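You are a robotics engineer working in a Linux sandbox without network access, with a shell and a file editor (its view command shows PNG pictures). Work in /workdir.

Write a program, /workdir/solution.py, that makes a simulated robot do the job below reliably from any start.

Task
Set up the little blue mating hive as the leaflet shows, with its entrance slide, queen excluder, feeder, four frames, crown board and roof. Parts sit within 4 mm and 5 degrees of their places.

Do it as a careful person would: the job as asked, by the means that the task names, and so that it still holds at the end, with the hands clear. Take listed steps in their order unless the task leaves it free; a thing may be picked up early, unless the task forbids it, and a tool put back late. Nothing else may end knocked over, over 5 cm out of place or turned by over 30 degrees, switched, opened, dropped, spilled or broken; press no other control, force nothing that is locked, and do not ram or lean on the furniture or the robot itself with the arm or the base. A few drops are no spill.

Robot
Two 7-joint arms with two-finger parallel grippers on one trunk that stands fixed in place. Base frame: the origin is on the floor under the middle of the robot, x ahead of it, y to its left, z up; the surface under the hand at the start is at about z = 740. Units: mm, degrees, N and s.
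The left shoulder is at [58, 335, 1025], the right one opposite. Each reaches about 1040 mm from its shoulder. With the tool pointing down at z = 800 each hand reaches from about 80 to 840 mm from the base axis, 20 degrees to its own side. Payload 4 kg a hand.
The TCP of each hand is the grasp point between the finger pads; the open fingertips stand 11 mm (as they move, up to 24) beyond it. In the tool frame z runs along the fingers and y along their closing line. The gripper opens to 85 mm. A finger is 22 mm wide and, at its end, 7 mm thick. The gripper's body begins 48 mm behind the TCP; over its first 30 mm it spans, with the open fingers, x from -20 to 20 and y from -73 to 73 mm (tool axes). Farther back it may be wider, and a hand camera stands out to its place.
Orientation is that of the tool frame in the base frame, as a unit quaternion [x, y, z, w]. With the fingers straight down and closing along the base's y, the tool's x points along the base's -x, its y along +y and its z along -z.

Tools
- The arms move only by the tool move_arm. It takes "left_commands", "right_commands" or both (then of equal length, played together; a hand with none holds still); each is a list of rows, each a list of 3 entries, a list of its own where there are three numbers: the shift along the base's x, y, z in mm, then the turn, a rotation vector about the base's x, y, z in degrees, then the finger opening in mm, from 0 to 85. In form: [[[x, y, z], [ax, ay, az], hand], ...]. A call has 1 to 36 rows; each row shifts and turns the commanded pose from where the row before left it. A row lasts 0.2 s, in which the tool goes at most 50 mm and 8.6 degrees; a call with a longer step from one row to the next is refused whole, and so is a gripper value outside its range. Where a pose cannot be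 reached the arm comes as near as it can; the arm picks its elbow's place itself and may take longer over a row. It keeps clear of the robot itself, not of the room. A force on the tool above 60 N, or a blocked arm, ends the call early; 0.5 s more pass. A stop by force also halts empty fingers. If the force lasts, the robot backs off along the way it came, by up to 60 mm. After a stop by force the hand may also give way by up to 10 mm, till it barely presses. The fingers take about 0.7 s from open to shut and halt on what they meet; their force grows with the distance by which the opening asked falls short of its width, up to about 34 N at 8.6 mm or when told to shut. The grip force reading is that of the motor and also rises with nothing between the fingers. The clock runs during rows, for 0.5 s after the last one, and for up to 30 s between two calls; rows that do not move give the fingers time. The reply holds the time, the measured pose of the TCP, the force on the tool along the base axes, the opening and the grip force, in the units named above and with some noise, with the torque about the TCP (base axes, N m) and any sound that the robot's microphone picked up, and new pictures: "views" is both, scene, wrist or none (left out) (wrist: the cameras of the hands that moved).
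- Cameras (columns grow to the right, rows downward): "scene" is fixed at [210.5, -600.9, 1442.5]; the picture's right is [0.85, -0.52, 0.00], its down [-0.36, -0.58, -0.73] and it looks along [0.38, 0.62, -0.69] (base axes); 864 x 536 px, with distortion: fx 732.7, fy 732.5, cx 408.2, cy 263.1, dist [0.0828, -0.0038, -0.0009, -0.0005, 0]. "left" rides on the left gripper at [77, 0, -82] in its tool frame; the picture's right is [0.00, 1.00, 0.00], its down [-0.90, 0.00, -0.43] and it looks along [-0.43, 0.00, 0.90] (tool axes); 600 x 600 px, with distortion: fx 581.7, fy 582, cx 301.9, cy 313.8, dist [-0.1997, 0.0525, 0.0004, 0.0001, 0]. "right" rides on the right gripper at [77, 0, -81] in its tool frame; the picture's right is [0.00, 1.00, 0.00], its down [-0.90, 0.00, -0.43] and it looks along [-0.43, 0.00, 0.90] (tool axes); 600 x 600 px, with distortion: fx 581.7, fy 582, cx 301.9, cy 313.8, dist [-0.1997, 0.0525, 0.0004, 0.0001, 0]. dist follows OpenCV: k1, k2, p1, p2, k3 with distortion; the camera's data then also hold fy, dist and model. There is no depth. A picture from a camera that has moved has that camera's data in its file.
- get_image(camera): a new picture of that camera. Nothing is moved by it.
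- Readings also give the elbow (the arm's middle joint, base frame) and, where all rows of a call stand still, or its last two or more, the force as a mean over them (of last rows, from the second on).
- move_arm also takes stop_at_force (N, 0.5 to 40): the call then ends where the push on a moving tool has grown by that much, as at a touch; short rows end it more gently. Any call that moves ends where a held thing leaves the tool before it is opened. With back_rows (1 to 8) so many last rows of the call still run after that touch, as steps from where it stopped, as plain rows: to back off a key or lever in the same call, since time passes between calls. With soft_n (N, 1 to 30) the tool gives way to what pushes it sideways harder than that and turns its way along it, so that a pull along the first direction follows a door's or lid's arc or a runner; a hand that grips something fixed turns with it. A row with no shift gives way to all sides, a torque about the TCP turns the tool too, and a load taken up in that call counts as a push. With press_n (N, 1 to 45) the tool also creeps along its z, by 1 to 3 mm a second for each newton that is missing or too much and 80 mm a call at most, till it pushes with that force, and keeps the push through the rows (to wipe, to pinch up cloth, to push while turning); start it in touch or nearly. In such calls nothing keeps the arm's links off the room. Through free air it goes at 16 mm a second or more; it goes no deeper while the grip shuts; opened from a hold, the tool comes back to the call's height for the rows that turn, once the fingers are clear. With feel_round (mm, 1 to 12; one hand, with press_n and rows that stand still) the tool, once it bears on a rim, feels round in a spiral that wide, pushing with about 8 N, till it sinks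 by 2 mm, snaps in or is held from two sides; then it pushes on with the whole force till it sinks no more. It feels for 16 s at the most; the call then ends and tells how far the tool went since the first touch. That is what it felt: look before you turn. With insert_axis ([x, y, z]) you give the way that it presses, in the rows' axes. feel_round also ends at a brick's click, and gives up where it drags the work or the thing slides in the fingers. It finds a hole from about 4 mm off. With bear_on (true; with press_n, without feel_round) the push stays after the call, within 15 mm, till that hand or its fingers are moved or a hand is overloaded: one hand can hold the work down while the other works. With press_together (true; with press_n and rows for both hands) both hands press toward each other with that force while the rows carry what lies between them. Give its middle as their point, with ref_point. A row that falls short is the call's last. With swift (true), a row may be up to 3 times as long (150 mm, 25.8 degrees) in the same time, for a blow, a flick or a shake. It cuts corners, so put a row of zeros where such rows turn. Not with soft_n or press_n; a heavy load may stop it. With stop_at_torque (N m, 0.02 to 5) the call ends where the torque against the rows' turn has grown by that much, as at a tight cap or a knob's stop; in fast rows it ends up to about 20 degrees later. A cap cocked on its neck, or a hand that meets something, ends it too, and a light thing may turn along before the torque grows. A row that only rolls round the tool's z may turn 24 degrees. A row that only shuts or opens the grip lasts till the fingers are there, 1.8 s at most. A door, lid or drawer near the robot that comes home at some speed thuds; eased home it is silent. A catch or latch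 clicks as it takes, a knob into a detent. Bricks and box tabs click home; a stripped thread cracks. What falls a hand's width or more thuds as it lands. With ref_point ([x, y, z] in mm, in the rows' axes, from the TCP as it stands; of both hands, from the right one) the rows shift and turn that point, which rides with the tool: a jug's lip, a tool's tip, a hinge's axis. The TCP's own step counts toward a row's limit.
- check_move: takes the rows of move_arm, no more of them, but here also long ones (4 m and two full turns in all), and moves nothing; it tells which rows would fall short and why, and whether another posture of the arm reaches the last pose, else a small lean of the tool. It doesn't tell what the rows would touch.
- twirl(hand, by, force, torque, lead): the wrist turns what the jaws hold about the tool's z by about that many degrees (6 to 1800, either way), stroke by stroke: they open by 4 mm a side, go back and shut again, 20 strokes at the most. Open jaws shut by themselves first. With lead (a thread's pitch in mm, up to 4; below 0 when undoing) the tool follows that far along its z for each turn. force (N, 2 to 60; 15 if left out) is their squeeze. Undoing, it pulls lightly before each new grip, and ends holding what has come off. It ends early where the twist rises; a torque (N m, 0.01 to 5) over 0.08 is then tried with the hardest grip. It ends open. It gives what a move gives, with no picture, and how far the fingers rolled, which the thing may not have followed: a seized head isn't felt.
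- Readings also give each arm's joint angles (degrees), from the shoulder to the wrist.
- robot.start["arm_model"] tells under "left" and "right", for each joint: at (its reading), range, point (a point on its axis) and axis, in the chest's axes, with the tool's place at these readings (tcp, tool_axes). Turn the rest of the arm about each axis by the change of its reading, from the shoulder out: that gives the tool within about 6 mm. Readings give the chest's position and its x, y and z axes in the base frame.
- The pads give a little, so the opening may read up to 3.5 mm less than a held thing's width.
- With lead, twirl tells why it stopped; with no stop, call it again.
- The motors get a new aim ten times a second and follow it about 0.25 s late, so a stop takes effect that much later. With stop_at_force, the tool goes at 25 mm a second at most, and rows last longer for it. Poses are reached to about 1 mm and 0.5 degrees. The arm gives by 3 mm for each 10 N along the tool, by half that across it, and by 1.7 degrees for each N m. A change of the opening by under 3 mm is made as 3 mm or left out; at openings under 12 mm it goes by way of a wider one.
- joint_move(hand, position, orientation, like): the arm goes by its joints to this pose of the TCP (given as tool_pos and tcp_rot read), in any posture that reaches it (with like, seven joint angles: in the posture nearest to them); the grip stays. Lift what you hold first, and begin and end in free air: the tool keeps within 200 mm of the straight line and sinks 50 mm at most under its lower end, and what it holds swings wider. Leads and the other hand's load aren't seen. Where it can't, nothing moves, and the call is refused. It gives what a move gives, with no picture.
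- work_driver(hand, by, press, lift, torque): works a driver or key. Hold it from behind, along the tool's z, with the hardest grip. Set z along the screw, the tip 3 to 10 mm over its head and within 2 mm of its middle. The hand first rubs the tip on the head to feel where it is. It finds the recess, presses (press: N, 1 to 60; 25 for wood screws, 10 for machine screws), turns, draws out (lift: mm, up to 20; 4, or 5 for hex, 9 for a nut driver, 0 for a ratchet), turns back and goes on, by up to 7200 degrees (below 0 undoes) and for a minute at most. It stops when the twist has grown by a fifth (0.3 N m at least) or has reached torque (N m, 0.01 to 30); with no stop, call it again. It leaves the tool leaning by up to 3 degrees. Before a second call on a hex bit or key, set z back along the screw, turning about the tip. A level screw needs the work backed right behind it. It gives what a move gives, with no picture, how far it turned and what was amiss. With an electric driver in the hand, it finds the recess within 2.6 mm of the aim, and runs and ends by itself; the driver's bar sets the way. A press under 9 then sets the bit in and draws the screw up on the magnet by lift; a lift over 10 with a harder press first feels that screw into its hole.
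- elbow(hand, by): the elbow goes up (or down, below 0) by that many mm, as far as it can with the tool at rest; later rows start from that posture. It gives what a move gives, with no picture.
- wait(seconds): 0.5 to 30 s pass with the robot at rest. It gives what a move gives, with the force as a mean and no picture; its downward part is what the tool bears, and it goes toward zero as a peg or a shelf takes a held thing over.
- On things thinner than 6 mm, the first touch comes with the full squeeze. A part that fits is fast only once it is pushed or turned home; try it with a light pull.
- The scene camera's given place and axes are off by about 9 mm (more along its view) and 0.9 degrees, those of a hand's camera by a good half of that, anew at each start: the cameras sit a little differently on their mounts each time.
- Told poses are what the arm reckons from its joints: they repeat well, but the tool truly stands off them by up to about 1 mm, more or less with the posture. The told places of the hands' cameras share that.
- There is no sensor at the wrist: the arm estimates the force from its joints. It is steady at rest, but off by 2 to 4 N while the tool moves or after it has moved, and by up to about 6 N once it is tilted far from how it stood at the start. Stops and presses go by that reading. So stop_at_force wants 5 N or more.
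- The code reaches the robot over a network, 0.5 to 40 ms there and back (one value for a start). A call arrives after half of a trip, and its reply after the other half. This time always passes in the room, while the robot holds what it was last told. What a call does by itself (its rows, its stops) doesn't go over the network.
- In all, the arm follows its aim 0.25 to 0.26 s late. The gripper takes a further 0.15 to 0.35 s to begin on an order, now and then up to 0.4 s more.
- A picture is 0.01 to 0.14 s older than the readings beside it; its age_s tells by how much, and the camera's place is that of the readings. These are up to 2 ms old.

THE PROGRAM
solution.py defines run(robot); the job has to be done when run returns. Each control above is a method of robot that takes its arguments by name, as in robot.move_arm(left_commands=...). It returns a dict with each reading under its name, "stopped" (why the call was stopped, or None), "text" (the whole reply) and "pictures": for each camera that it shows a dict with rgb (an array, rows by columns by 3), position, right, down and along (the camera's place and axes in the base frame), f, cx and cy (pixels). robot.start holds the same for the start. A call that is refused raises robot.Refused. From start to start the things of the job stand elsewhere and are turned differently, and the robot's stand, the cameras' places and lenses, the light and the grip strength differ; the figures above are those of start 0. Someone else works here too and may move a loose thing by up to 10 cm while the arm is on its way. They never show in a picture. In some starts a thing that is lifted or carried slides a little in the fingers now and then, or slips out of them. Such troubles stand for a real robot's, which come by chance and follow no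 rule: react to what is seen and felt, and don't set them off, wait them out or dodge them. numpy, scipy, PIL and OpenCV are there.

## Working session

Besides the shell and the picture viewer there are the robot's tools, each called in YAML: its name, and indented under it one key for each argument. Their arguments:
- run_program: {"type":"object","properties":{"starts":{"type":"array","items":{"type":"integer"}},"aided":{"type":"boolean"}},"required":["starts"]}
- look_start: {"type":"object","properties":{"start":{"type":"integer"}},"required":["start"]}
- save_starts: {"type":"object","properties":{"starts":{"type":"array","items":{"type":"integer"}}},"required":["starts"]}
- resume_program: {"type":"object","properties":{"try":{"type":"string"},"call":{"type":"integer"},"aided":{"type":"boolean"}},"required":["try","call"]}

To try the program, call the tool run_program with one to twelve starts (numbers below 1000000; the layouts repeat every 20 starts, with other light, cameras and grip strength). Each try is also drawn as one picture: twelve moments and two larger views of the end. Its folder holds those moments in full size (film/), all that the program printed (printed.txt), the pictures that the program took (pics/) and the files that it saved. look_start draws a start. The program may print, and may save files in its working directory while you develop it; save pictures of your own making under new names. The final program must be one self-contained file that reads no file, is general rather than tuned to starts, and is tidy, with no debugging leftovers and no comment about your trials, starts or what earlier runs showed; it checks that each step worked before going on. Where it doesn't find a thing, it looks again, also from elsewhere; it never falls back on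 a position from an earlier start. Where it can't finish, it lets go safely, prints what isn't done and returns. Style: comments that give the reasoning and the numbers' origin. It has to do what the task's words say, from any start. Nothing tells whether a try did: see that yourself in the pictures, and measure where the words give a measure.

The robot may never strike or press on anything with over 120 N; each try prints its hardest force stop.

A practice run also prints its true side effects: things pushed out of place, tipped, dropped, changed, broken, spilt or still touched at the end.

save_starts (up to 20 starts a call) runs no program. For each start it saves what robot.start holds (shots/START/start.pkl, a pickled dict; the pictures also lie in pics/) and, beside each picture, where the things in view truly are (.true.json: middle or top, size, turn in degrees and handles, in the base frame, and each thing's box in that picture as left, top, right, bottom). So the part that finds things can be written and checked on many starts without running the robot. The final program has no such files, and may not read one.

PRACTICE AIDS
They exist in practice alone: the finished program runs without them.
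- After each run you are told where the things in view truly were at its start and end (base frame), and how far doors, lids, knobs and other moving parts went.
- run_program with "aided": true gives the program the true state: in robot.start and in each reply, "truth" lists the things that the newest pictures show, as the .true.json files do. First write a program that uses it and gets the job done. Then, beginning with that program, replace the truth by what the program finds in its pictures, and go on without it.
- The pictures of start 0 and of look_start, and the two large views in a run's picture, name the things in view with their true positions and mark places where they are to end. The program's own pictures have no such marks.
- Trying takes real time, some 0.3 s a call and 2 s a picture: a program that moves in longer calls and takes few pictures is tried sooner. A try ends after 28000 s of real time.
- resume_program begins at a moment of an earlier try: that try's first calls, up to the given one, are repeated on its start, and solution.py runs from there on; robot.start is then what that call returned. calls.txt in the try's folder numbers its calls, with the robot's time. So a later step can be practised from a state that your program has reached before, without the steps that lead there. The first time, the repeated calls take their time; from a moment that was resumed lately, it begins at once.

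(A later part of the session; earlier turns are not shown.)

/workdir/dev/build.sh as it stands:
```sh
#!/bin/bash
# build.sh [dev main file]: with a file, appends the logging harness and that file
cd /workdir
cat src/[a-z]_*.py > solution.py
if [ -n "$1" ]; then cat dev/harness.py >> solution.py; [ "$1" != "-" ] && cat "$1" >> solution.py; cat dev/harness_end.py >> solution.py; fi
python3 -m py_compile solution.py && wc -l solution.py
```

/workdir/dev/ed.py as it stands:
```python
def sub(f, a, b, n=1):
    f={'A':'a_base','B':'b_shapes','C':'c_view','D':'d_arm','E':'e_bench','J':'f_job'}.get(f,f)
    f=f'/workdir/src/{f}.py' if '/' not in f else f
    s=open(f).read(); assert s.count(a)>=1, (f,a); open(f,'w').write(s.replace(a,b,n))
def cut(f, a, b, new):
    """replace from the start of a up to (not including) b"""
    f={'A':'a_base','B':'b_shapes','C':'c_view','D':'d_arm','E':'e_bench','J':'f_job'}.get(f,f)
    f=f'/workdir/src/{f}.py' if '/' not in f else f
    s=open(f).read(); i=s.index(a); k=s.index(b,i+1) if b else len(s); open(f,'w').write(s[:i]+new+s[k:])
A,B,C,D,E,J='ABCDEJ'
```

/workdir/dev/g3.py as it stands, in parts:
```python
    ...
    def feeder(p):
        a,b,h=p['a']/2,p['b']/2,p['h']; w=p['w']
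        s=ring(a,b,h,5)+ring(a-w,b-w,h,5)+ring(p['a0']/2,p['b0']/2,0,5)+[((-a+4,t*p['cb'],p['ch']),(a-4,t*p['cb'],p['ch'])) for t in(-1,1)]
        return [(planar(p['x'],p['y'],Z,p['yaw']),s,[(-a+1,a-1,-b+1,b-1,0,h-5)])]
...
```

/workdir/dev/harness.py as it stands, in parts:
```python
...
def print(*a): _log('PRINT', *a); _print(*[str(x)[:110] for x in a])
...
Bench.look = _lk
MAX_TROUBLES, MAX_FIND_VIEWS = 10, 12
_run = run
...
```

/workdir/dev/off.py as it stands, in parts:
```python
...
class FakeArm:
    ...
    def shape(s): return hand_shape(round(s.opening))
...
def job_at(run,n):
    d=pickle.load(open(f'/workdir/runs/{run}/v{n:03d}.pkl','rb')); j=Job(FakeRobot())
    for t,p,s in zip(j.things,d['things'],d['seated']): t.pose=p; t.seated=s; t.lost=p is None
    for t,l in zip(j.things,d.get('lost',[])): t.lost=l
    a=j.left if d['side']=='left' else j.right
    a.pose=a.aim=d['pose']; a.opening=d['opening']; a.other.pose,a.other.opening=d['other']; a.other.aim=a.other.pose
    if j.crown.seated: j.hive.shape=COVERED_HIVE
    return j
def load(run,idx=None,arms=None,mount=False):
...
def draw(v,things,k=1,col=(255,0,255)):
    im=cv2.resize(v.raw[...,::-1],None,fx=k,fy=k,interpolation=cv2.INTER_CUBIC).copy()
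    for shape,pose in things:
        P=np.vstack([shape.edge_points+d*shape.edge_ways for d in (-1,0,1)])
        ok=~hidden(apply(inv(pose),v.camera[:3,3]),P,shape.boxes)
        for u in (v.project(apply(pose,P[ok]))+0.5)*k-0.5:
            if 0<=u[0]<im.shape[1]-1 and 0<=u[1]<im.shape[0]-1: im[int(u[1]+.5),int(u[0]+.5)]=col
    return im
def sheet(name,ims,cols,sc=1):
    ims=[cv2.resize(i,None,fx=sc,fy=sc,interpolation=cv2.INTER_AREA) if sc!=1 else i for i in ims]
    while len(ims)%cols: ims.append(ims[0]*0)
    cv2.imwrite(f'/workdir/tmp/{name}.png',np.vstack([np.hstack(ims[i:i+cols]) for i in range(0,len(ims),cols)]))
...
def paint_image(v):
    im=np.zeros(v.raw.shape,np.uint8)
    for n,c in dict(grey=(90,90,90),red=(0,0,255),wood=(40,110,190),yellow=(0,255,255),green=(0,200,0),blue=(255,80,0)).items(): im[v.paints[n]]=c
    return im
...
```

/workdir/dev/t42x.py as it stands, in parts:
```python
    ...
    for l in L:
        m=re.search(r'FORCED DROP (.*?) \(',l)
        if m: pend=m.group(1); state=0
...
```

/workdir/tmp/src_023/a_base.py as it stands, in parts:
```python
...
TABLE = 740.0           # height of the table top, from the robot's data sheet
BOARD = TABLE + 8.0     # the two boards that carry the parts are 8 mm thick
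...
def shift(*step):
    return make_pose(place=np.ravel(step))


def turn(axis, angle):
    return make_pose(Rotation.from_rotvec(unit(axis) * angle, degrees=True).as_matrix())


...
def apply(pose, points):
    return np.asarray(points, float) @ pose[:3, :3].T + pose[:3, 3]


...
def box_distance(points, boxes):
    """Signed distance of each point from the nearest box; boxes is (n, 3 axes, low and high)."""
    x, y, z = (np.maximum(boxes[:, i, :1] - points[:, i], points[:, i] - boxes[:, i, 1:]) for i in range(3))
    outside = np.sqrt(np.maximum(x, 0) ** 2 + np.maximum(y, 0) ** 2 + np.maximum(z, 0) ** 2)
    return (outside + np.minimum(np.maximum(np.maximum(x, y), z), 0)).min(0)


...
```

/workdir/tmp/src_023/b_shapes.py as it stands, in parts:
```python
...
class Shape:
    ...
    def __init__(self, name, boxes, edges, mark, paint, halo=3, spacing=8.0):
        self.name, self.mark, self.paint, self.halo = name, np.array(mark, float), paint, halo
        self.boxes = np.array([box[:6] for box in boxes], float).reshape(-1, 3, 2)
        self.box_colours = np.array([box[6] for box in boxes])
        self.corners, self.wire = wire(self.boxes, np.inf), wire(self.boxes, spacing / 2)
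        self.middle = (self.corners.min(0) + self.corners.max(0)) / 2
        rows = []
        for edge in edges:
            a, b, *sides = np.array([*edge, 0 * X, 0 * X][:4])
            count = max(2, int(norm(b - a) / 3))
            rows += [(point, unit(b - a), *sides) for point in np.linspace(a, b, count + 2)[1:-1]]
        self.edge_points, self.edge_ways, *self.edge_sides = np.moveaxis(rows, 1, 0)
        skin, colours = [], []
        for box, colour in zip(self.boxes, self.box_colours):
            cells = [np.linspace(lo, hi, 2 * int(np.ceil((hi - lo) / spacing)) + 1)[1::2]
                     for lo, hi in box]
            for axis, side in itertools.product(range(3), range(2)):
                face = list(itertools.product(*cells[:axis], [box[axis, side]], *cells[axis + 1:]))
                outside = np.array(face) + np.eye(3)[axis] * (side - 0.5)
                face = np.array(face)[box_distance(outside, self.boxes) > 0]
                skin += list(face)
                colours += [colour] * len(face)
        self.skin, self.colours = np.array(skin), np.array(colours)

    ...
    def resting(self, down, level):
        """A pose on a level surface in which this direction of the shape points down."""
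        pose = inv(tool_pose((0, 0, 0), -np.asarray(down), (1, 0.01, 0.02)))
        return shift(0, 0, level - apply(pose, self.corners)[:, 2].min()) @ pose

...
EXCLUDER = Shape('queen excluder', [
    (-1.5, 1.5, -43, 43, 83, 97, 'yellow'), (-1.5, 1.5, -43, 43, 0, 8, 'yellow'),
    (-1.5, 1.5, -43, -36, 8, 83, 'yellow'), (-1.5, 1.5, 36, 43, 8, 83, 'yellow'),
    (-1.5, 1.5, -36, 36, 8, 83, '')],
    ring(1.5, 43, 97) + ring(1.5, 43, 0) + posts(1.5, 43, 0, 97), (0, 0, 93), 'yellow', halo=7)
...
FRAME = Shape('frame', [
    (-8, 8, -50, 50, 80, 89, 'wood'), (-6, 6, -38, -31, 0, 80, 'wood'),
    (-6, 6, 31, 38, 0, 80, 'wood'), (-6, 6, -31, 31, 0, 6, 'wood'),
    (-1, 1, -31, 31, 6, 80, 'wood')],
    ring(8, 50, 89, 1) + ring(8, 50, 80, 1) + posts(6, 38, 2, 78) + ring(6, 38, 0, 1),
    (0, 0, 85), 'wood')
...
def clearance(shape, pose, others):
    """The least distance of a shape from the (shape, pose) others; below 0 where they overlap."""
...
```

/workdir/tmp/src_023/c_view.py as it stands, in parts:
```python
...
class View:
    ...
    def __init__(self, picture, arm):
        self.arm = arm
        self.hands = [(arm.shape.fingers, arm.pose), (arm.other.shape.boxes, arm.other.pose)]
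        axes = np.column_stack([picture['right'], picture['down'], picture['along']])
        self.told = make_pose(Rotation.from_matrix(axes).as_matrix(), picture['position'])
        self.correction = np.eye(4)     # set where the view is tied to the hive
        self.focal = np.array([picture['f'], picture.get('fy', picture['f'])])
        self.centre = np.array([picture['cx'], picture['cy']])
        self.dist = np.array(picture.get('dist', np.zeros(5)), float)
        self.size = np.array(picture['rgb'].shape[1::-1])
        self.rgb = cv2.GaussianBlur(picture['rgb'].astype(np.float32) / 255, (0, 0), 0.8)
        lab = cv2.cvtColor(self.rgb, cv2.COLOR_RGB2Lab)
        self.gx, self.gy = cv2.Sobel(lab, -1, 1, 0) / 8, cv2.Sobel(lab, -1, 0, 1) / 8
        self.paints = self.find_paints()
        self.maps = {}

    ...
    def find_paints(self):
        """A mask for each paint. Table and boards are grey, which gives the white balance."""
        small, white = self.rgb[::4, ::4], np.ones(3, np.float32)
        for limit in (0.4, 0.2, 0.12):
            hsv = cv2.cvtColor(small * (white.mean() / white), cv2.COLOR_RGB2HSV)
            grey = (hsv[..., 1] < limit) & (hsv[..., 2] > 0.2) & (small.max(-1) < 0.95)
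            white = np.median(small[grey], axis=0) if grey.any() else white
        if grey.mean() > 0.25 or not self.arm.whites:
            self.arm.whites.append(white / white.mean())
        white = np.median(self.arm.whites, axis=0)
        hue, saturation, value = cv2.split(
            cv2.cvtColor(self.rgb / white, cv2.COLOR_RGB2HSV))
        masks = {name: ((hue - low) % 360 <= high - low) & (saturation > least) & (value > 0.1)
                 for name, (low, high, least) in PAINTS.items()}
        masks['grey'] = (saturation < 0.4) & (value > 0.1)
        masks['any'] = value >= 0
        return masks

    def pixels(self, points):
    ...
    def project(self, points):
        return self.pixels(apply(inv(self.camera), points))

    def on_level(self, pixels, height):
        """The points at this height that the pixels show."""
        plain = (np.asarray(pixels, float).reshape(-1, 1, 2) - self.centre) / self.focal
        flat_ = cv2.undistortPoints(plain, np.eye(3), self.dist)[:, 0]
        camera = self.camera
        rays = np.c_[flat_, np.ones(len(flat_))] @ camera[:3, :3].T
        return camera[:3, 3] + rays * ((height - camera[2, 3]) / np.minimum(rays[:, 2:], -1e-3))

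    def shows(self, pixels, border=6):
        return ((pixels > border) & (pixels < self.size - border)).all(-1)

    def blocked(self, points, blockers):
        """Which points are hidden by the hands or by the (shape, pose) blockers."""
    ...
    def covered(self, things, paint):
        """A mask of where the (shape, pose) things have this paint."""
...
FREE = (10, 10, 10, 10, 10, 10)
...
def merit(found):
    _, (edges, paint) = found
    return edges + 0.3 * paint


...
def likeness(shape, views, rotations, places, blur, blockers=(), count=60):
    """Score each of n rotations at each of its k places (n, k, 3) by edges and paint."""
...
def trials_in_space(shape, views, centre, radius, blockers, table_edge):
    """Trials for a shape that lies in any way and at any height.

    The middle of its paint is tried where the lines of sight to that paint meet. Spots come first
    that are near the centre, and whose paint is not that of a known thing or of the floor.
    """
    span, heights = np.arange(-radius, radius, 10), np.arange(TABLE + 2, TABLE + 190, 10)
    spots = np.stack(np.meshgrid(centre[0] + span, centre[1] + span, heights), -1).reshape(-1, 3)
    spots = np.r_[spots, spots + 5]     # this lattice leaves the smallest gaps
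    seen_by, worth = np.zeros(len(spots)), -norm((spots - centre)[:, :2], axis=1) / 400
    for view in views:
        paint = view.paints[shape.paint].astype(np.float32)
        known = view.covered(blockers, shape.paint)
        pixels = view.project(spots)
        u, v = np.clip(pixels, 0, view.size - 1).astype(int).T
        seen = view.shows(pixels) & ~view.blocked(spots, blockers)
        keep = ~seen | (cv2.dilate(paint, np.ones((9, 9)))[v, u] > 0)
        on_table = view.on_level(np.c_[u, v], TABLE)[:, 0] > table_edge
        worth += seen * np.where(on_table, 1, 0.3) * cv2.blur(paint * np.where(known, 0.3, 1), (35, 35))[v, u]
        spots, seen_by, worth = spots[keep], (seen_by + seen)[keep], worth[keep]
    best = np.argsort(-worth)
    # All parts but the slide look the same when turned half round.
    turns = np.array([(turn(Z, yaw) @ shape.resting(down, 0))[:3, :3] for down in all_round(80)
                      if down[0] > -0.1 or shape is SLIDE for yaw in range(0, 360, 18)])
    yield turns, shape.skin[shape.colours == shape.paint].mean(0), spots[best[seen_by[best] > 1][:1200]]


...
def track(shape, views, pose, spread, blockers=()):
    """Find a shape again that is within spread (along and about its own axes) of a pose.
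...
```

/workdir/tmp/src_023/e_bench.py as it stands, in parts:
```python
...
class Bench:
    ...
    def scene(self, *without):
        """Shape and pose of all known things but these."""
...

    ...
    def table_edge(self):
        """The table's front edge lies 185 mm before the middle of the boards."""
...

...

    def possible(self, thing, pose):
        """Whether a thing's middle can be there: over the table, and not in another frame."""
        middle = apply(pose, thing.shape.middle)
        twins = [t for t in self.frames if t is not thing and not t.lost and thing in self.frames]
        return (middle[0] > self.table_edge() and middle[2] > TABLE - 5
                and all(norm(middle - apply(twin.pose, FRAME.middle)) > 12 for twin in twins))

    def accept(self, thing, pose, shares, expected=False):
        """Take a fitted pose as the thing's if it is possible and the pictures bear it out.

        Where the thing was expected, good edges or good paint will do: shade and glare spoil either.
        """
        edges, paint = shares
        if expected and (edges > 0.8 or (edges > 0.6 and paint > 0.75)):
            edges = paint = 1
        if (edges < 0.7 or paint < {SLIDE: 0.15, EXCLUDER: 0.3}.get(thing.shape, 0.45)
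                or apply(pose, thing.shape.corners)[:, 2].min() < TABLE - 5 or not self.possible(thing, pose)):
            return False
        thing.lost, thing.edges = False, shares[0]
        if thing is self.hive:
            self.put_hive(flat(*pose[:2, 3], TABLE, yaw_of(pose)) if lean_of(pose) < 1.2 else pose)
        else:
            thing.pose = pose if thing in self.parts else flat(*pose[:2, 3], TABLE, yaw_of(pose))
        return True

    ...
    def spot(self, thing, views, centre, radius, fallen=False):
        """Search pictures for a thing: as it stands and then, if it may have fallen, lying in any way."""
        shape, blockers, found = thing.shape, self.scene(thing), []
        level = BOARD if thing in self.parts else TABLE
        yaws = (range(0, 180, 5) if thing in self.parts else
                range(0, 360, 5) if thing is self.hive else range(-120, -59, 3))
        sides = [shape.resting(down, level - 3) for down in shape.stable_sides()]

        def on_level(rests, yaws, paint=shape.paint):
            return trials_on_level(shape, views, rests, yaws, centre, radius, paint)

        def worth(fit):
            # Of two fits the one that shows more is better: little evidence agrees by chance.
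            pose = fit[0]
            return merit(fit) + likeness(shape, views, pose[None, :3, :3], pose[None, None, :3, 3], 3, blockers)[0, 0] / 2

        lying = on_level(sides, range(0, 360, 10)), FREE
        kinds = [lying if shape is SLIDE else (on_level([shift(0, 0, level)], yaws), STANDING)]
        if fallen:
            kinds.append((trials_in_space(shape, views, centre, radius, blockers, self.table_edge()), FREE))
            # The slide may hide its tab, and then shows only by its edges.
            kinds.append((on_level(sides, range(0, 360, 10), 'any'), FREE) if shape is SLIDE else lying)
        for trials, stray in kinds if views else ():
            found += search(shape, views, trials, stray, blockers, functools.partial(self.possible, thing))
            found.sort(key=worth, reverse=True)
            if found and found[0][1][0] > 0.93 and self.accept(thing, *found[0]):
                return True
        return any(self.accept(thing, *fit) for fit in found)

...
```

View /workdir/tmp/a.png

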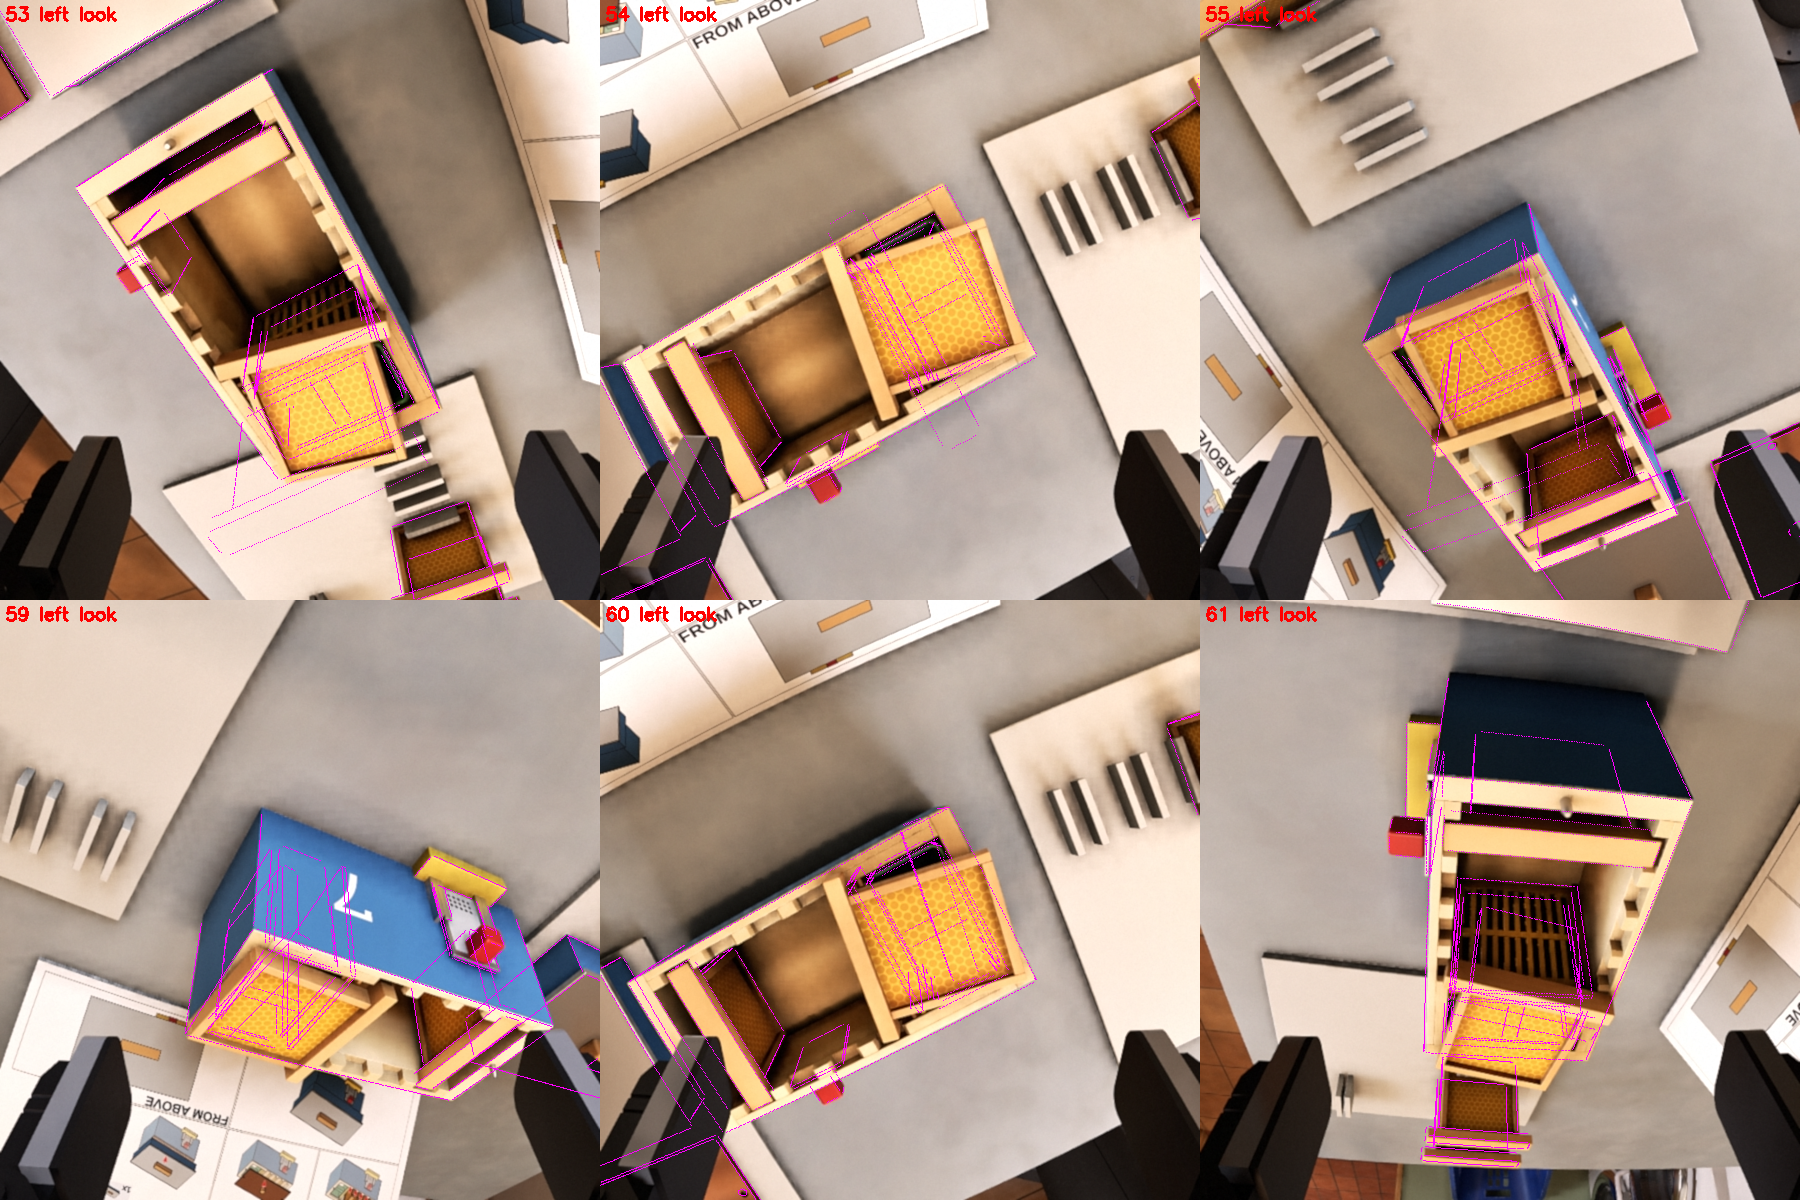

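```bash
cd /workdir/dev && cat > t60.py <<'E'
"""t60.py RUN n name x y z : spot on three logged views, with candidates"""
from off import *
import off
run,n,name=sys.argv[1],int(sys.argv[2]),sys.argv[3]; C=np.array(sys.argv[4:7],float)
ns=[n-2,n-1,n]; vs,_=load(run,idx=ns,mount=True); views=[vs[i] for i in ns]
j=job_at(run,n); th=[t for t in j.parts if t.lost and name in t.name][0]
near=np.r_[apply(th.pose,th.shape.middle)[:2],BOARD+30]; t=time.time()
_s=search
def search(shape,views,trials,stray,bl,poss):
    r=_s(shape,views,trials,stray,bl,poss)
    for p,s in sorted(r,key=merit)[::-1][:5]:
        m=apply(p,shape.middle); lk=likeness(shape,views,p[None,:3,:3],p[None,None,:3,3],3,bl)[0,0]
        print(f"     {s[0]:.2f}/{s[1]:.2f} lk {lk:.2f} {m} z{p[:3,2].round(2).tolist()} err {norm(m-C):.1f} clear {clearance(shape,p,bl):.1f}")
    print('     --'); return r
off.search=search
ok=j.spot(th,views,near,200,True)
print(ok,th.edges,apply(th.pose,th.shape.middle),time.time()-t)
sheet('a',[draw(v,[(th.shape,th.pose)]) for v in views],3)
pickle.dump(th.pose,open('/workdir/tmp/p60.pkl','wb'))
E
python3 t60.py 024_start52 55 frame 602 32 860
python3 - <<'E'
from off import *
run,n='024_start52',55
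ns=[n-2,n-1,n]; vs,_=load(run,idx=ns,mount=True); views=[vs[i] for i in ns]
j=job_at(run,n); th=[t for t in j.parts if t.lost][0]; bl=j.scene(th)
for yaw in range(0,360,15):
    p=turn(Z,yaw)@FRAME.resting(X,0); p=shift(np.array([602,32,860])-apply(p,FRAME.middle))@p
    q,s=track(FRAME,views,p,(5,5,5,8,8,8),bl)
    if s[0]>0.6: print(yaw,s,apply(q,FRAME.middle),q[:3,2],likeness(FRAME,views,q[None,:3,:3],q[None,None,:3,3],3,bl)[0,0],likeness(FRAME,views,q[None,:3,:3],q[None,None,:3,3],6,bl)[0,0])
E
```

```text
     0.73/0.92 lk 0.15 [618.5  15.7 792.3] z[-0.0, 0.0, 1.0] err 71.6 clear -19.8
     0.71/0.96 lk 0.13 [597.4  41.  792.4] z[0.0, -0.0, 1.0] err 68.3 clear -8.0
     0.54/0.96 lk 0.14 [575.   35.4 792.4] z[0.0, -0.0, 1.0] err 72.8 clear -5.7
     0.54/0.75 lk 0.14 [ 607.1 -182.   792.9] z[-0.0, -0.0, 1.0] err 224.3 clear -6.4
     0.52/0.82 lk 0.17 [648.9 126.8 792.4] z[-0.0, -0.0, 1.0] err 125.5 clear -5.9
     --
     0.64/0.97 lk 0.26 [770.5  99.8 783.2] z[-0.38, 0.28, 0.88] err 197.2 clear inf
     0.53/0.98 lk 0.25 [758.3  96.7 803.9] z[0.43, -0.24, -0.87] err 178.2 clear inf
     0.44/0.99 lk 0.32 [744.3  69.3 745.8] z[0.96, -0.05, 0.29] err 186.3 clear 37.3
     0.42/1.00 lk 0.30 [745.8  95.8 745.7] z[0.96, -0.05, 0.29] err 194.4 clear 39.3
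     0.42/0.99 lk 0.35 [732.1  80.3 773.3] z[0.93, -0.05, 0.37] err 163.6 clear 24.3
     --
     0.62/0.92 lk 0.26 [593.6  54.9 801.4] z[0.87, -0.48, 0.14] err 63.5 clear -10.4
     0.63/0.90 lk 0.28 [598.5  71.7 802.7] z[-0.13, -0.21, 0.97] err 69.8 clear -5.5
     0.66/0.77 lk 0.15 [619.   58.2 785.9] z[-0.99, 0.11, 0.04] err 80.5 clear -5.9
     0.62/0.79 lk 0.22 [619.5  64.1 804.4] z[-1.0, 0.05, 0.04] err 66.5 clear -5.9
     0.49/0.93 lk 0.25 [610.3  71.1 788.9] z[0.82, 0.39, 0.42] err 81.6 clear -10.3
     --
True 0.7340425531914894 [618.5  15.7 792.3] 73.282550573349
0 (np.float64(0.6463414634146342), np.float64(0.9826388888888888)) [597.5  39.7 856.4] [ 1.  -0.2  0.1] 0.6374430338541666 0.85455322265625
15 (np.float64(0.7032590051457976), np.float64(0.9840142095914742)) [597.6  40.1 854. ] [ 1.  -0.2  0.1] 0.6963745117187501 0.889785427517361
30 (np.float64(0.7246621621621622), np.float64(0.9827882960413081)) [597.5  39.9 855.6] [ 1.  -0.2  0.1] 0.7034342447916666 0.9012953016493054
75 (np.float64(0.7816901408450704), np.float64(0.9931389365351629)) [597.1  32.4 859.1] [ 0.2  1.  -0.1] 0.8955824110243057 1.0254991319444444
90 (np.float64(0.8954468802698144), np.float64(0.9983443708609272)) [602.2  31.6 860. ] [ 0.2  1.  -0.1] 1.039181857638889 1.1102023654513888
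105 (np.float64(0.8954468802698144), np.float64(0.9983443708609272)) [602.2  31.6 860. ] [ 0.2  1.  -0.1] 1.0373372395833333 1.1077284071180553
120 (np.float64(0.897133220910624), np.float64(0.9983443708609272)) [602.2  31.6 859.9] [ 0.2  1.  -0.1] 1.0388237847222221 1.1080159505208333
135 (np.float64(0.897133220910624), np.float64(0.9983443708609272)) [602.2  31.6 860. ] [ 0.2  1.  -0.1] 1.0383544921874999 1.1079996744791665
165 (np.float64(0.7150442477876107), np.float64(0.9413735343383585)) [605.7  38.6 855.9] [-1.   0.2 -0.1] 0.7002766927083334 0.86239013671875
180 (np.float64(0.7150442477876107), np.float64(0.9396984924623115)) [605.7  38.6 856. ] [-1.   0.2 -0.1] 0.7037177191840277 0.8667683919270832
195 (np.float64(0.6476868327402135), np.float64(0.9664310954063604)) [596.8  30.5 853.4] [-1.   0.1 -0.1] 0.6980143229166668 0.8855780707465276
210 (np.float64(0.6743362831858407), np.float64(0.9686956521739131)) [598.5  40.1 853.7] [-1.   0.1 -0.1] 0.7198133680555555 0.864895290798611
225 (np.float64(0.6707964601769911), np.float64(0.9703832752613241)) [598.5  40.  853.7] [-1.   0.1 -0.1] 0.7141899956597223 0.8602037217881944
255 (np.float64(0.6227436823104693), np.float64(0.9612141652613828)) [602.9  34.2 855.3] [-0.2 -1.   0. ] 0.6260918511284721 0.8521158854166666
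270 (np.float64(0.7444253859348199), np.float64(0.9601990049751243)) [602.3  32.  860.2] [-0.2 -1.   0. ] 0.8091810438368054 0.9303426106770831
285 (np.float64(0.7444253859348199), np.float64(0.9601990049751243)) [602.3  32.  860.2] [-0.2 -1.   0. ] 0.8175225151909721 0.9388549804687498
300 (np.float64(0.7427101200686106), np.float64(0.9601990049751243)) [602.3  32.  860.2] [-0.2 -1.   0. ] 0.8085652669270833 0.9303154839409721
345 (np.float64(0.6714031971580817), np.float64(0.9661921708185054)) [598.7  39.7 854. ] [ 1.  -0.1  0.1] 0.6434814453124998 0.8544392903645832
```

```bash
cd /workdir/dev && python3 - <<'E'
from off import *
run,n='024_start52',55
ns=[n-2,n-1,n]; vs,_=load(run,idx=ns,mount=True); views=[vs[i] for i in ns]
sheet('a',[paint_image(v) for v in views],3,0.6)
print(views[0].arm.whites[-3:], np.median(views[0].arm.whites,0)*100)
E
ls /workdir/runs | cut -c1-3 | uniq -c; grep -l "FORCED DROP" /workdir/runs/*/log.txt | cut -d/ -f4 | tr '\n' ' '; du -sh /workdir/runs; df -h /workdir | tail -1
```

```text
[array([1.1, 1. , 0.9], dtype=float32), array([1.1, 1. , 0.9], dtype=float32), array([1.1, 1. , 0.9], dtype=float32)] [106.7  99.   94.3]
      1 002
      1 003
      1 004
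      1 005
      1 006
      1 007
      1 008
      9 009
      1 010
      1 011
      1 012
      1 013
      2 014
      4 015
     12 016
      1 017
      1 018
      1 019
      1 020
     12 021
     12 022
     12 023
      2 024
021_start1 021_start13 021_start15 021_start16 021_start17 021_start18 021_start19 021_start2 021_start3 021_start5 021_start6 021_start8 5.2G	/workdir/runs
/dev/vda        252G  6.7G   75G   9% /
```

View /workdir/tmp/a.png

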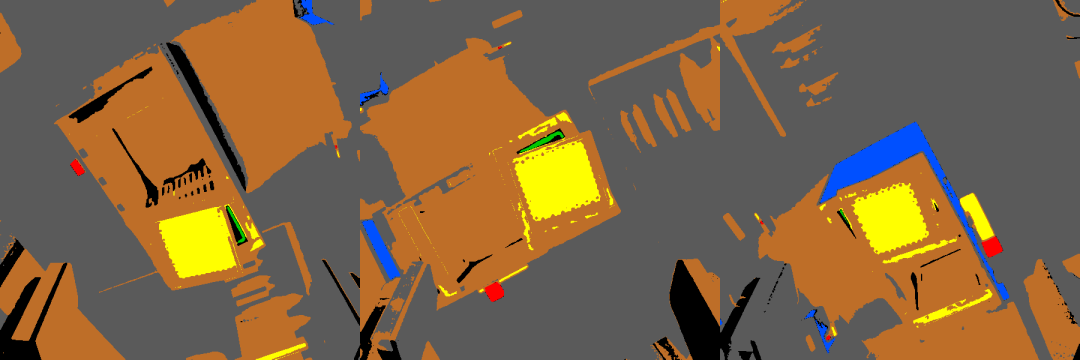

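```bash
cd /workdir/dev && cat > cases.py <<'E'
"""all logged find-views after a drop, with the true middle"""
from off import *
import re
def drop_cases(prefix):
    out=[]
    for run in sorted(glob.glob(f'/workdir/runs/{prefix}_*')):
        L=open(run+'/log.txt').read().split('\n'); pend=None
        for l in L:
            m=re.search(r'FORCED DROP (.*?) \(',l)
            if m: pend=m.group(1); state=0
            elif pend and l.endswith('find '+pend): state=1
            elif pend and state==1 and re.search(r' v\d+ ',l):
                n=int(re.search(r' v(\d+) ',l).group(1)); r=os.path.basename(run)
                T=pickle.load(open(f'{run}/v{n:03d}.pkl','rb'))['truth']
                T=[x for c in (T.values() if isinstance(T,dict) else [T]) for x in (c['things'] if isinstance(c,dict) else c) if pend.split()[-1] in x['name']]
                j=job_at(r,n); known=[apply(t.pose,t.shape.middle) for t in j.parts if t.name==pend and not t.lost]
                T=[x['centre'] for x in T if all(norm(np.subtract(x['centre'],k))>6 for k in known)]
                out.append((r,pend,n,np.array(T[0]) if T else None)); pend=None
    return out
CASES=drop_cases('021')+[('024_start52','frame',55,np.array([602,32,860.]))]
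for p in os.environ.get('MORE','').split(): CASES+=drop_cases(p)
def setup(run,name,n):
    ns=[n-2,n-1,n]; vs,_=load(run,idx=ns,mount=True); views=[vs[i] for i in ns]
    j=job_at(run,n); th=[t for t in j.parts if t.lost and t.name==name][0]
    return j,th,views,np.r_[apply(th.pose,th.shape.middle)[:2],BOARD+30]
E
cat > t61.py <<'E'
from cases import *
def ranks(shape, views, centre, radius, blockers, table_edge, C, sat, kn, dist):
    span, heights = np.arange(-radius, radius, 10), np.arange(TABLE + 2, TABLE + 190, 10)
    spots = np.stack(np.meshgrid(centre[0] + span, centre[1] + span, heights), -1).reshape(-1, 3)
    spots = np.r_[spots, spots + 5]
    seen_by, worth = np.zeros(len(spots)), -norm((spots - centre)[:, :2], axis=1) / dist
    for view in views:
        paint = view.paints[shape.paint].astype(np.float32)
        S=cv2.cvtColor(view.rgb/np.median(view.arm.whites,axis=0),cv2.COLOR_RGB2HSV)[...,1]
        known = view.covered(blockers, shape.paint)
        pixels = view.project(spots)
        u, v = np.clip(pixels, 0, view.size - 1).astype(int).T
        seen = view.shows(pixels) & ~view.blocked(spots, blockers)
        keep = ~seen | (cv2.dilate(paint, np.ones((9, 9)))[v, u] > 0)
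        on_table = view.on_level(np.c_[u, v], TABLE)[:, 0] > table_edge
        w=np.clip(S/sat,0,1)**2 if sat else 1
        worth += seen * np.where(on_table, 1, 0.3) * cv2.blur((paint * w* np.where(known, kn, 1)).astype(np.float32), (35, 35))[v, u]
        spots, seen_by, worth = spots[keep], (seen_by + seen)[keep], worth[keep]
    best = np.argsort(-worth); s=spots[best[seen_by[best]>1]]
    i=np.nonzero(norm(s-C,axis=1)<8)[0]
    return f'{i[0] if len(i) else -1:6d}/{len(s)}'
for run,name,n,C in CASES:
    if C is None: print(run,name,'no truth'); continue
    j,th,views,near=setup(run,name,n)
    print(run,f'{name:15}',C,f'{norm((C-near)[:2]):4.0f}',*[ranks(th.shape,views,near,200,j.scene(th),j.table_edge(),C,*p) for p in ((0,.3,400),(.6,.3,400),(.7,.6,400),(.7,.6,200))],flush=True)
E
python3 t61.py
```

```text
021_start1 frame           [547. 152. 861.]   21    133/4736     35/4736      9/4736     12/4736
021_start13 queen excluder  [ 515. -175.  796.]   23    142/173    135/173    130/173    115/173
021_start13 frame           [ 412. -168.  755.]   34    118/11124     25/11124     77/11124     57/11124
021_start13 frame           [   0. -305.    7.]  322     -1/14323     -1/14323     -1/14323     -1/14323
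021_start15 queen excluder  [ 355. -224.  749.]  131    117/616    177/616    190/616    259/616
021_start16 queen excluder  [ 478. -200.  789.]   17    339/518    335/518    327/518    314/518
021_start17 frame           [451.  99. 806.]    8     43/4597    194/4597    133/4597     68/4597
021_start17 frame           [-103. -858.    7.]  869     -1/306     -1/306     -1/306     -1/306
021_start18 queen excluder  [ 396. -287.  749.]  129     52/784     99/784     94/784     83/784
021_start18 roof            [573. 266. 781.]    3     23/1376      7/1376      9/1376      3/1376
021_start19 frame           [ 722. -212.  788.]   50      3/1273      2/1273      2/1273      4/1273
021_start2 feeder          [ 378. -240.  796.]   42     52/447     30/447     30/447     28/447
021_start2 frame           [ 488. -155.  784.]   35     14/5218      0/5218      0/5218      0/5218
021_start3 queen excluder  [475. -46. 799.]    5     -1/140     -1/140     -1/140     -1/140
021_start3 frame           [ 318. -113.    7.]  198     -1/4550     -1/4550     -1/4550     -1/4550
021_start5 queen excluder  [ 498. -153.  747.]   15     40/1048     28/1048     17/1048     23/1048
021_start5 frame           [623. -59. 784.]  132      7/4814      2/4814      3/4814      4/4814
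021_start5 frame           [ 460. -140.  775.]   53    165/4794    145/4794     98/4794     97/4794
021_start6 queen excluder  [ 399. -306.  749.]  128     55/766    111/766    123/766    116/766
021_start6 feeder          [481. -85. 800.]    1     80/338    204/338    202/338    154/338
021_start6 frame           [ 456. -129.  784.]   51    174/4373    148/4373    884/4373    245/4373
021_start8 queen excluder  [779. -69. 751.]  216     42/802     41/802     33/802     59/802
024_start52 frame           [602.  32. 860.]   15   5120/9896     98/9896     78/9896     56/9896
```

```bash
cd /workdir/dev && python3 - <<'E'
from ed import *
sub(C,"        self.paints = self.find_paints()\n","        self.paints, self.saturation = self.find_paints()\n")
sub(C,'"""A mask for each paint. Table and boards are grey, which gives the white balance."""','"""A mask for each paint, and the saturation. The grey table gives the white balance."""')
sub(C,"        return masks\n","        return masks, saturation\n")
sub(C,"""        known = view.covered(blockers, shape.paint)
""","""        # Shade on the table can pass for pale wood, so strong colour counts for more.
        telling = paint * np.minimum(view.saturation / 0.6, 1) ** 2
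        telling[view.covered(blockers, shape.paint)] *= 0.35
""")
sub(C,"cv2.blur(paint * np.where(known, 0.3, 1), (35, 35))[v, u]","cv2.blur(telling, (35, 35))[v, u]")
cut(E,"    def possible(self, thing, pose):","    def accept(",'''    def possible(self, thing, pose):
        """Whether a thing can be there: over the table, and not within a frame or the feeder.

        Only the slide is small enough for that.
        """
        middle, skin = apply(pose, thing.shape.middle), apply(pose, thing.shape.skin)
        others = [t for t in (self.feeder, *self.frames) if t is not thing and not t.lost and thing is not self.slide]
        return middle[0] > self.table_edge() and middle[2] > TABLE - 5 and all(
            np.mean(box_distance(apply(inv(t.pose), skin), t.shape.bounds) < -1) < 0.15 for t in others)

''')
sub(B,"        self.middle = (self.corners.min(0) + self.corners.max(0)) / 2\n","        self.bounds = np.c_[self.corners.min(0), self.corners.max(0)][None]\n        self.middle = self.bounds[0].mean(1)\n")
E
cat > t62.py <<'E'
from cases import *
import off
k,K=int(sys.argv[1]),int(sys.argv[2])
_s=search
for run,name,n,C in [c for c in CASES if c[3] is not None and c[3][2]>700][::-1][k::K]:
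    if len(sys.argv)>3 and sys.argv[3] not in name: continue
    j,th,views,near=setup(run,name,n); t=time.time(); out=[]
    def search(shape,views,trials,stray,bl,poss):
        r=_s(shape,views,trials,stray,bl,poss); line=''
        W=[(merit(f)+likeness(shape,views,f[0][None,:3,:3],f[0][None,None,:3,3],3,bl)[0,0]/2,f) for f in r]
        for w,(p,s) in sorted(W,key=lambda x:-x[0])[:3]: line+=f" | w{w:.2f} {s[0]:.2f}/{s[1]:.2f} e{norm(apply(p,shape.middle)-C):.0f}"
        out.append('     '+line); return r
    off.search=search
    ok=j.spot(th,views,near,200,True); m=apply(th.pose,th.shape.middle)
    print(run,name,n,ok,f'{th.edges:.2f}',m,f'err {norm(m-C):.1f}',f'{time.time()-t:.0f}s\n'+'\n'.join(out),flush=True)
E
(OMP_NUM_THREADS=1 python3 t62.py 0 2 > ../tmp/o0 2>&1 &) ; OMP_NUM_THREADS=1 timeout 570 python3 t62.py 1 2 > ../tmp/o1 2>&1; sleep 5; cat ../tmp/o0 ../tmp/o1
```

```text
024_start52 frame 55 True 0.77 [602.4  31.7 857. ] err 3.0 84s
      | w0.88 0.59/0.77 e75 | w0.85 0.52/0.82 e126 | w0.85 0.76/0.11 e87
      | w1.54 0.77/0.98 e3 | w1.44 0.74/0.96 e0 | w1.25 0.62/0.99 e12
      | w0.99 0.59/0.93 e89 | w0.97 0.60/0.84 e67 | w0.94 0.58/0.85 e80
021_start6 frame 63 True 0.87 [ 457.2 -129.5  782.6] err 1.9 77s
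      | w0.81 0.41/0.98 e173 | w0.80 0.52/0.84 e122 | w0.80 0.53/0.81 e49
      | w1.14 0.58/0.93 e134 | w1.08 0.50/0.97 e158 | w1.05 0.48/0.97 e134
      | w1.43 0.87/0.97 e2 | w1.42 0.86/0.98 e2 | w1.22 0.74/0.94 e2
021_start6 queen excluder 35 True 0.97 [ 399.4 -306.6  748.7] err 0.8 31s
      | w0.54 0.46/0.45 e50 | w0.43 0.40/0.34 e64 | w0.42 0.39/0.40 e65
      | w1.56 0.97/0.95 e1 | w1.56 0.97/0.94 e1 | w1.09 0.76/0.47 e33
021_start5 frame 125 True 0.91 [623.  -59.5 783.5] err 0.7 74s
      | w0.96 0.53/0.88 e10 | w0.93 0.60/0.96 e115 | w0.89 0.53/0.90 e19
      | w1.17 0.61/0.92 e154 | w1.15 0.59/0.92 e159 | w1.10 0.55/0.91 e153
      | w1.59 0.91/0.99 e1 | w1.59 0.91/0.99 e1 | w1.30 0.75/0.89 e8
021_start3 queen excluder 32 True 0.96 [479.  -43.1 803.4] err 6.6 18s
      | w1.27 0.89/0.72 e14 | w1.09 0.73/0.63 e22 | w0.81 0.57/0.54 e16
      | w1.32 0.96/0.62 e7 | w1.20 0.83/0.65 e7 | w1.17 0.84/0.63 e12
021_start2 feeder 46 True 0.95 [ 376.9 -239.6  796.1] err 1.2 4s
      | w1.42 0.95/0.72 e1 | w0.69 0.50/0.49 e25 | w0.61 0.49/0.52 e26
021_start18 roof 119 True 0.95 [572.7 265.5 780.3] err 0.9 9s
      | w1.64 0.95/0.95 e1 | w0.94 0.56/0.68 e39 | w0.68 0.41/0.58 e79
021_start17 frame 38 True 0.85 [451.4  98.2 809.9] err 4.0 64s
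      | w0.93 0.53/0.97 e28 | w0.88 0.55/0.91 e46 | w0.81 0.63/0.41 e73
      | w1.46 0.85/0.98 e4 | w1.15 0.56/0.98 e7 | w1.10 0.54/0.99 e41
      | w1.43 0.84/0.98 e4 | w1.23 0.75/1.00 e64 | w1.18 0.68/1.00 e64
021_start15 queen excluder 35 True 0.97 [ 357.2 -226.5  748.5] err 3.4 26s
      | w1.00 0.92/0.05 e215 | w0.90 0.83/0.14 e332 | w0.78 0.74/0.01 e215
      | w1.39 0.97/0.63 e3 | w1.28 0.84/0.50 e5 | w0.99 0.72/0.43 e14
021_start13 queen excluder 35 True 0.97 [ 516.2 -174.5  794.6] err 1.9 24s
      | w1.00 0.76/0.44 e7 | w0.54 0.57/0.01 e222 | w0.45 0.44/0.21 e13
      | w1.12 0.82/0.38 e4 | w0.99 0.74/0.38 e9 | w0.73 0.64/0.19 e27
      | w1.29 0.97/0.40 e2 | w1.22 0.89/0.42 e2 | w1.13 0.83/0.46 e4
021_start8 queen excluder 42 True 0.96 [778.6 -68.8 751.8] err 0.9 32s
      | w0.72 0.46/0.78 e52 | w0.71 0.70/0.02 e245 | w0.67 0.66/0.03 e242
      | w1.49 0.96/0.93 e1 | w1.43 0.90/0.99 e7 | w1.16 0.73/0.81 e12
021_start6 feeder 51 True 0.92 [481.1 -85.5 799.2] err 1.0 32s
      | w1.26 0.93/0.64 e3 | w0.52 0.44/0.33 e35 | w0.48 0.41/0.34 e34
      | w1.26 0.92/0.65 e1 | w1.03 0.87/0.44 e4 | w0.98 0.70/0.62 e13
      | w1.26 0.92/0.65 e1 | w1.26 0.92/0.65 e1 | w0.90 0.74/0.49 e12
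021_start5 frame 132 False 0.00 [ 506.5 -114.9  919.5] err 153.9 73s
      | w1.02 0.69/0.86 e27 | w0.98 0.63/0.82 e38 | w0.97 0.63/0.82 e38
      | w1.23 0.67/0.92 e159 | w1.19 0.62/0.91 e169 | w1.19 0.60/0.92 e164
      | w1.34 0.68/0.96 e14 | w1.17 0.65/0.91 e29 | w1.15 0.63/0.95 e10
021_start5 queen excluder 35 True 0.97 [ 498.2 -153.1  748.4] err 1.4 54s
      | w0.91 0.60/0.69 e51 | w0.77 0.56/0.55 e53 | w0.74 0.72/0.02 e181
      | w1.32 0.78/0.93 e14 | w1.31 0.73/0.96 e15 | w1.29 0.75/0.89 e8
      | w1.58 0.97/0.97 e1 | w1.58 0.97/0.97 e1 | w1.58 0.97/0.97 e1
021_start2 frame 61 True 0.95 [ 487.5 -155.3  783.1] err 1.0 49s
      | w0.86 0.50/0.99 e181 | w0.86 0.50/0.78 e15 | w0.75 0.41/0.99 e172
      | w1.60 0.95/0.92 e1 | w1.19 0.63/0.95 e164 | w1.12 0.67/0.81 e6
021_start19 frame 59 True 0.91 [ 722.1 -212.4  787.9] err 0.4 55s
      | w1.02 0.56/0.92 e7 | w0.98 0.55/0.87 e9 | w0.88 0.58/0.72 e26
      | w1.60 0.91/1.00 e0 | w1.55 0.87/0.99 e1 | w1.41 0.84/1.00 e8
      | w1.61 0.91/1.00 e0 | w1.60 0.91/1.00 e0 | w1.30 0.77/0.96 e1
021_start18 queen excluder 35 True 0.97 [ 397.2 -285.8  748.1] err 1.9 31s
      | w0.56 0.51/0.25 e76 | w0.50 0.40/0.46 e52 | w0.47 0.51/0.02 e164
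      | w1.36 0.97/0.57 e2 | w1.18 0.80/0.52 e7 | w0.97 0.64/0.48 e15
021_start16 queen excluder 44 True 0.85 [ 478.1 -193.3  777.3] err 13.5 34s
      | w0.79 0.55/0.63 e19 | w0.75 0.75/0.02 e208 | w0.69 0.67/0.07 e198
      | w1.35 0.85/0.86 e14 | w1.27 0.77/0.74 e3 | w1.22 0.82/0.60 e8
      | w1.10 0.67/0.87 e7 | w1.05 0.70/0.64 e14 | w0.92 0.67/0.41 e35
021_start13 frame 108 True 0.95 [ 412.9 -168.1  753.3] err 1.9 44s
      | w0.94 0.53/1.00 e246 | w0.90 0.52/0.94 e153 | w0.85 0.54/0.71 e42
      | w1.71 0.95/0.99 e2 | w1.46 0.82/0.95 e1 | w1.42 0.75/0.98 e18
021_start1 frame 160 True 0.95 [546.  153.  860.8] err 1.4 39s
      | w0.87 0.48/0.99 e85 | w0.84 0.46/0.98 e71 | w0.82 0.41/1.00 e69
      | w1.70 0.95/0.98 e1 | w1.13 0.60/0.94 e49 | w1.10 0.56/0.95 e48
```

```bash
cd /workdir/dev && python3 - <<'E'
from ed import *
sub(E,"""            found += search(shape, views, trials, stray, blockers, functools.partial(self.possible, thing))
            found.sort(key=worth, reverse=True)
            if found and found[0][1][0] > 0.93 and self.accept(thing, *found[0]):
""","""            fits = search(shape, views, trials, stray, blockers, functools.partial(self.possible, thing))
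            if fits and stray is FREE and shape in (FRAME, EXCLUDER):
                # These are nearly square, so the best fit may be some quarter turns out.
                best = max(fits, key=worth)[0] @ shift(shape.middle)
                fits += [track(shape, views, best @ turn(X, angle) @ shift(-shape.middle), FREE, blockers)
                         for angle in range(0, 360, 90)]
            found = sorted(found + fits, key=worth, reverse=True)
            if found and (found[0][1][0] > 0.93 or worth(found[0]) > 1.6) and self.accept(thing, *found[0]):
""")
E
grep -n "fits" ../src/*.py | head; (OMP_NUM_THREADS=1 python3 t62.py 0 2 > ../tmp/o0 2>&1 &) ; OMP_NUM_THREADS=1 timeout 570 python3 t62.py 1 2 > ../tmp/o1 2>&1; sleep 5; cat ../tmp/o0 ../tmp/o1 | grep -v '^   '
```

```text
../src/e_bench.py:217:            # Of two fits the one that shows more is better: little evidence agrees by chance.
../src/e_bench.py:228:            fits = search(shape, views, trials, stray, blockers, functools.partial(self.possible, thing))
../src/e_bench.py:229:            if fits and stray is FREE and shape in (FRAME, EXCLUDER):
../src/e_bench.py:231:                best = max(fits, key=worth)[0] @ shift(shape.middle)
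../src/e_bench.py:232:                fits += [track(shape, views, best @ turn(X, angle) @ shift(-shape.middle), FREE, blockers)
../src/e_bench.py:234:            found = sorted(found + fits, key=worth, reverse=True)
../src/f_job.py:14:def fits(shape, number):
../src/f_job.py:48:            if fits(thing.shape, number):
024_start52 frame 55 True 0.90 [602.2  31.6 860. ] err 0.5 42s
021_start6 frame 63 True 0.87 [ 457.2 -129.5  782.6] err 1.9 72s
021_start6 queen excluder 35 True 0.97 [ 399.4 -306.6  748.7] err 0.8 28s
021_start5 frame 125 True 0.91 [623.  -59.5 783.5] err 0.7 73s
021_start3 queen excluder 32 True 0.96 [479.  -43.1 803.4] err 6.6 17s
021_start2 feeder 46 True 0.95 [ 376.9 -239.6  796.1] err 1.2 3s
021_start18 roof 119 True 0.95 [572.7 265.5 780.3] err 0.9 7s
021_start17 frame 38 True 0.93 [449.7  97.2 806.3] err 2.2 45s
021_start15 queen excluder 35 True 0.97 [ 357.2 -226.5  748.5] err 3.4 27s
021_start13 queen excluder 35 True 0.97 [ 516.2 -174.4  794.6] err 1.9 18s
021_start8 queen excluder 42 True 0.97 [778.6 -68.8 752.2] err 1.3 22s
021_start6 feeder 51 True 0.92 [481.1 -85.5 799.2] err 1.0 19s
021_start5 frame 132 True 0.97 [ 460.2 -140.4  774.9] err 0.4 70s
021_start5 queen excluder 35 True 0.97 [ 498.2 -153.2  748.1] err 1.2 52s
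021_start2 frame 61 True 0.95 [ 487.5 -155.3  783.1] err 1.0 43s
021_start19 frame 59 True 0.91 [ 722.1 -212.4  788. ] err 0.4 41s
021_start18 queen excluder 35 True 0.97 [ 397.2 -285.8  748.1] err 1.9 30s
021_start16 queen excluder 44 True 0.94 [ 478.1 -201.   789.2] err 1.0 26s
021_start13 frame 108 True 0.95 [ 412.9 -168.1  753.3] err 1.9 42s
021_start1 frame 160 True 0.95 [546.  153.  860.8] err 1.4 39s
```

```bash
cd /workdir/dev && python3 - <<'E'
from ed import *
sub(E,"            fits = search(shape, views, trials","            fresh = search(shape, views, trials")
sub(E,"            if fits and stray is FREE","            if fresh and stray is FREE")
sub(E,"max(fits, key=worth)","max(fresh, key=worth)")
sub(E,"                fits += [track(shape, views, best @ turn(X, angle) @ shift(-shape.middle), FREE, blockers)\n                         for angle","                fresh += [track(shape, views, best @ turn(X, angle) @ shift(-shape.middle), FREE, blockers)\n                          for angle")
sub(E,"sorted(found + fits,","sorted(found + fresh,")
E
cd .. && sed -i 's/MAX_TROUBLES, MAX_FIND_VIEWS = 10, 12/MAX_TROUBLES, MAX_FIND_VIEWS = 12, 21/' dev/harness.py && dev/build.sh - && python3 -m pyflakes solution.py 2>&1 | head
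```

```text
2091 solution.py
python3.13: No module named pyflakes
```

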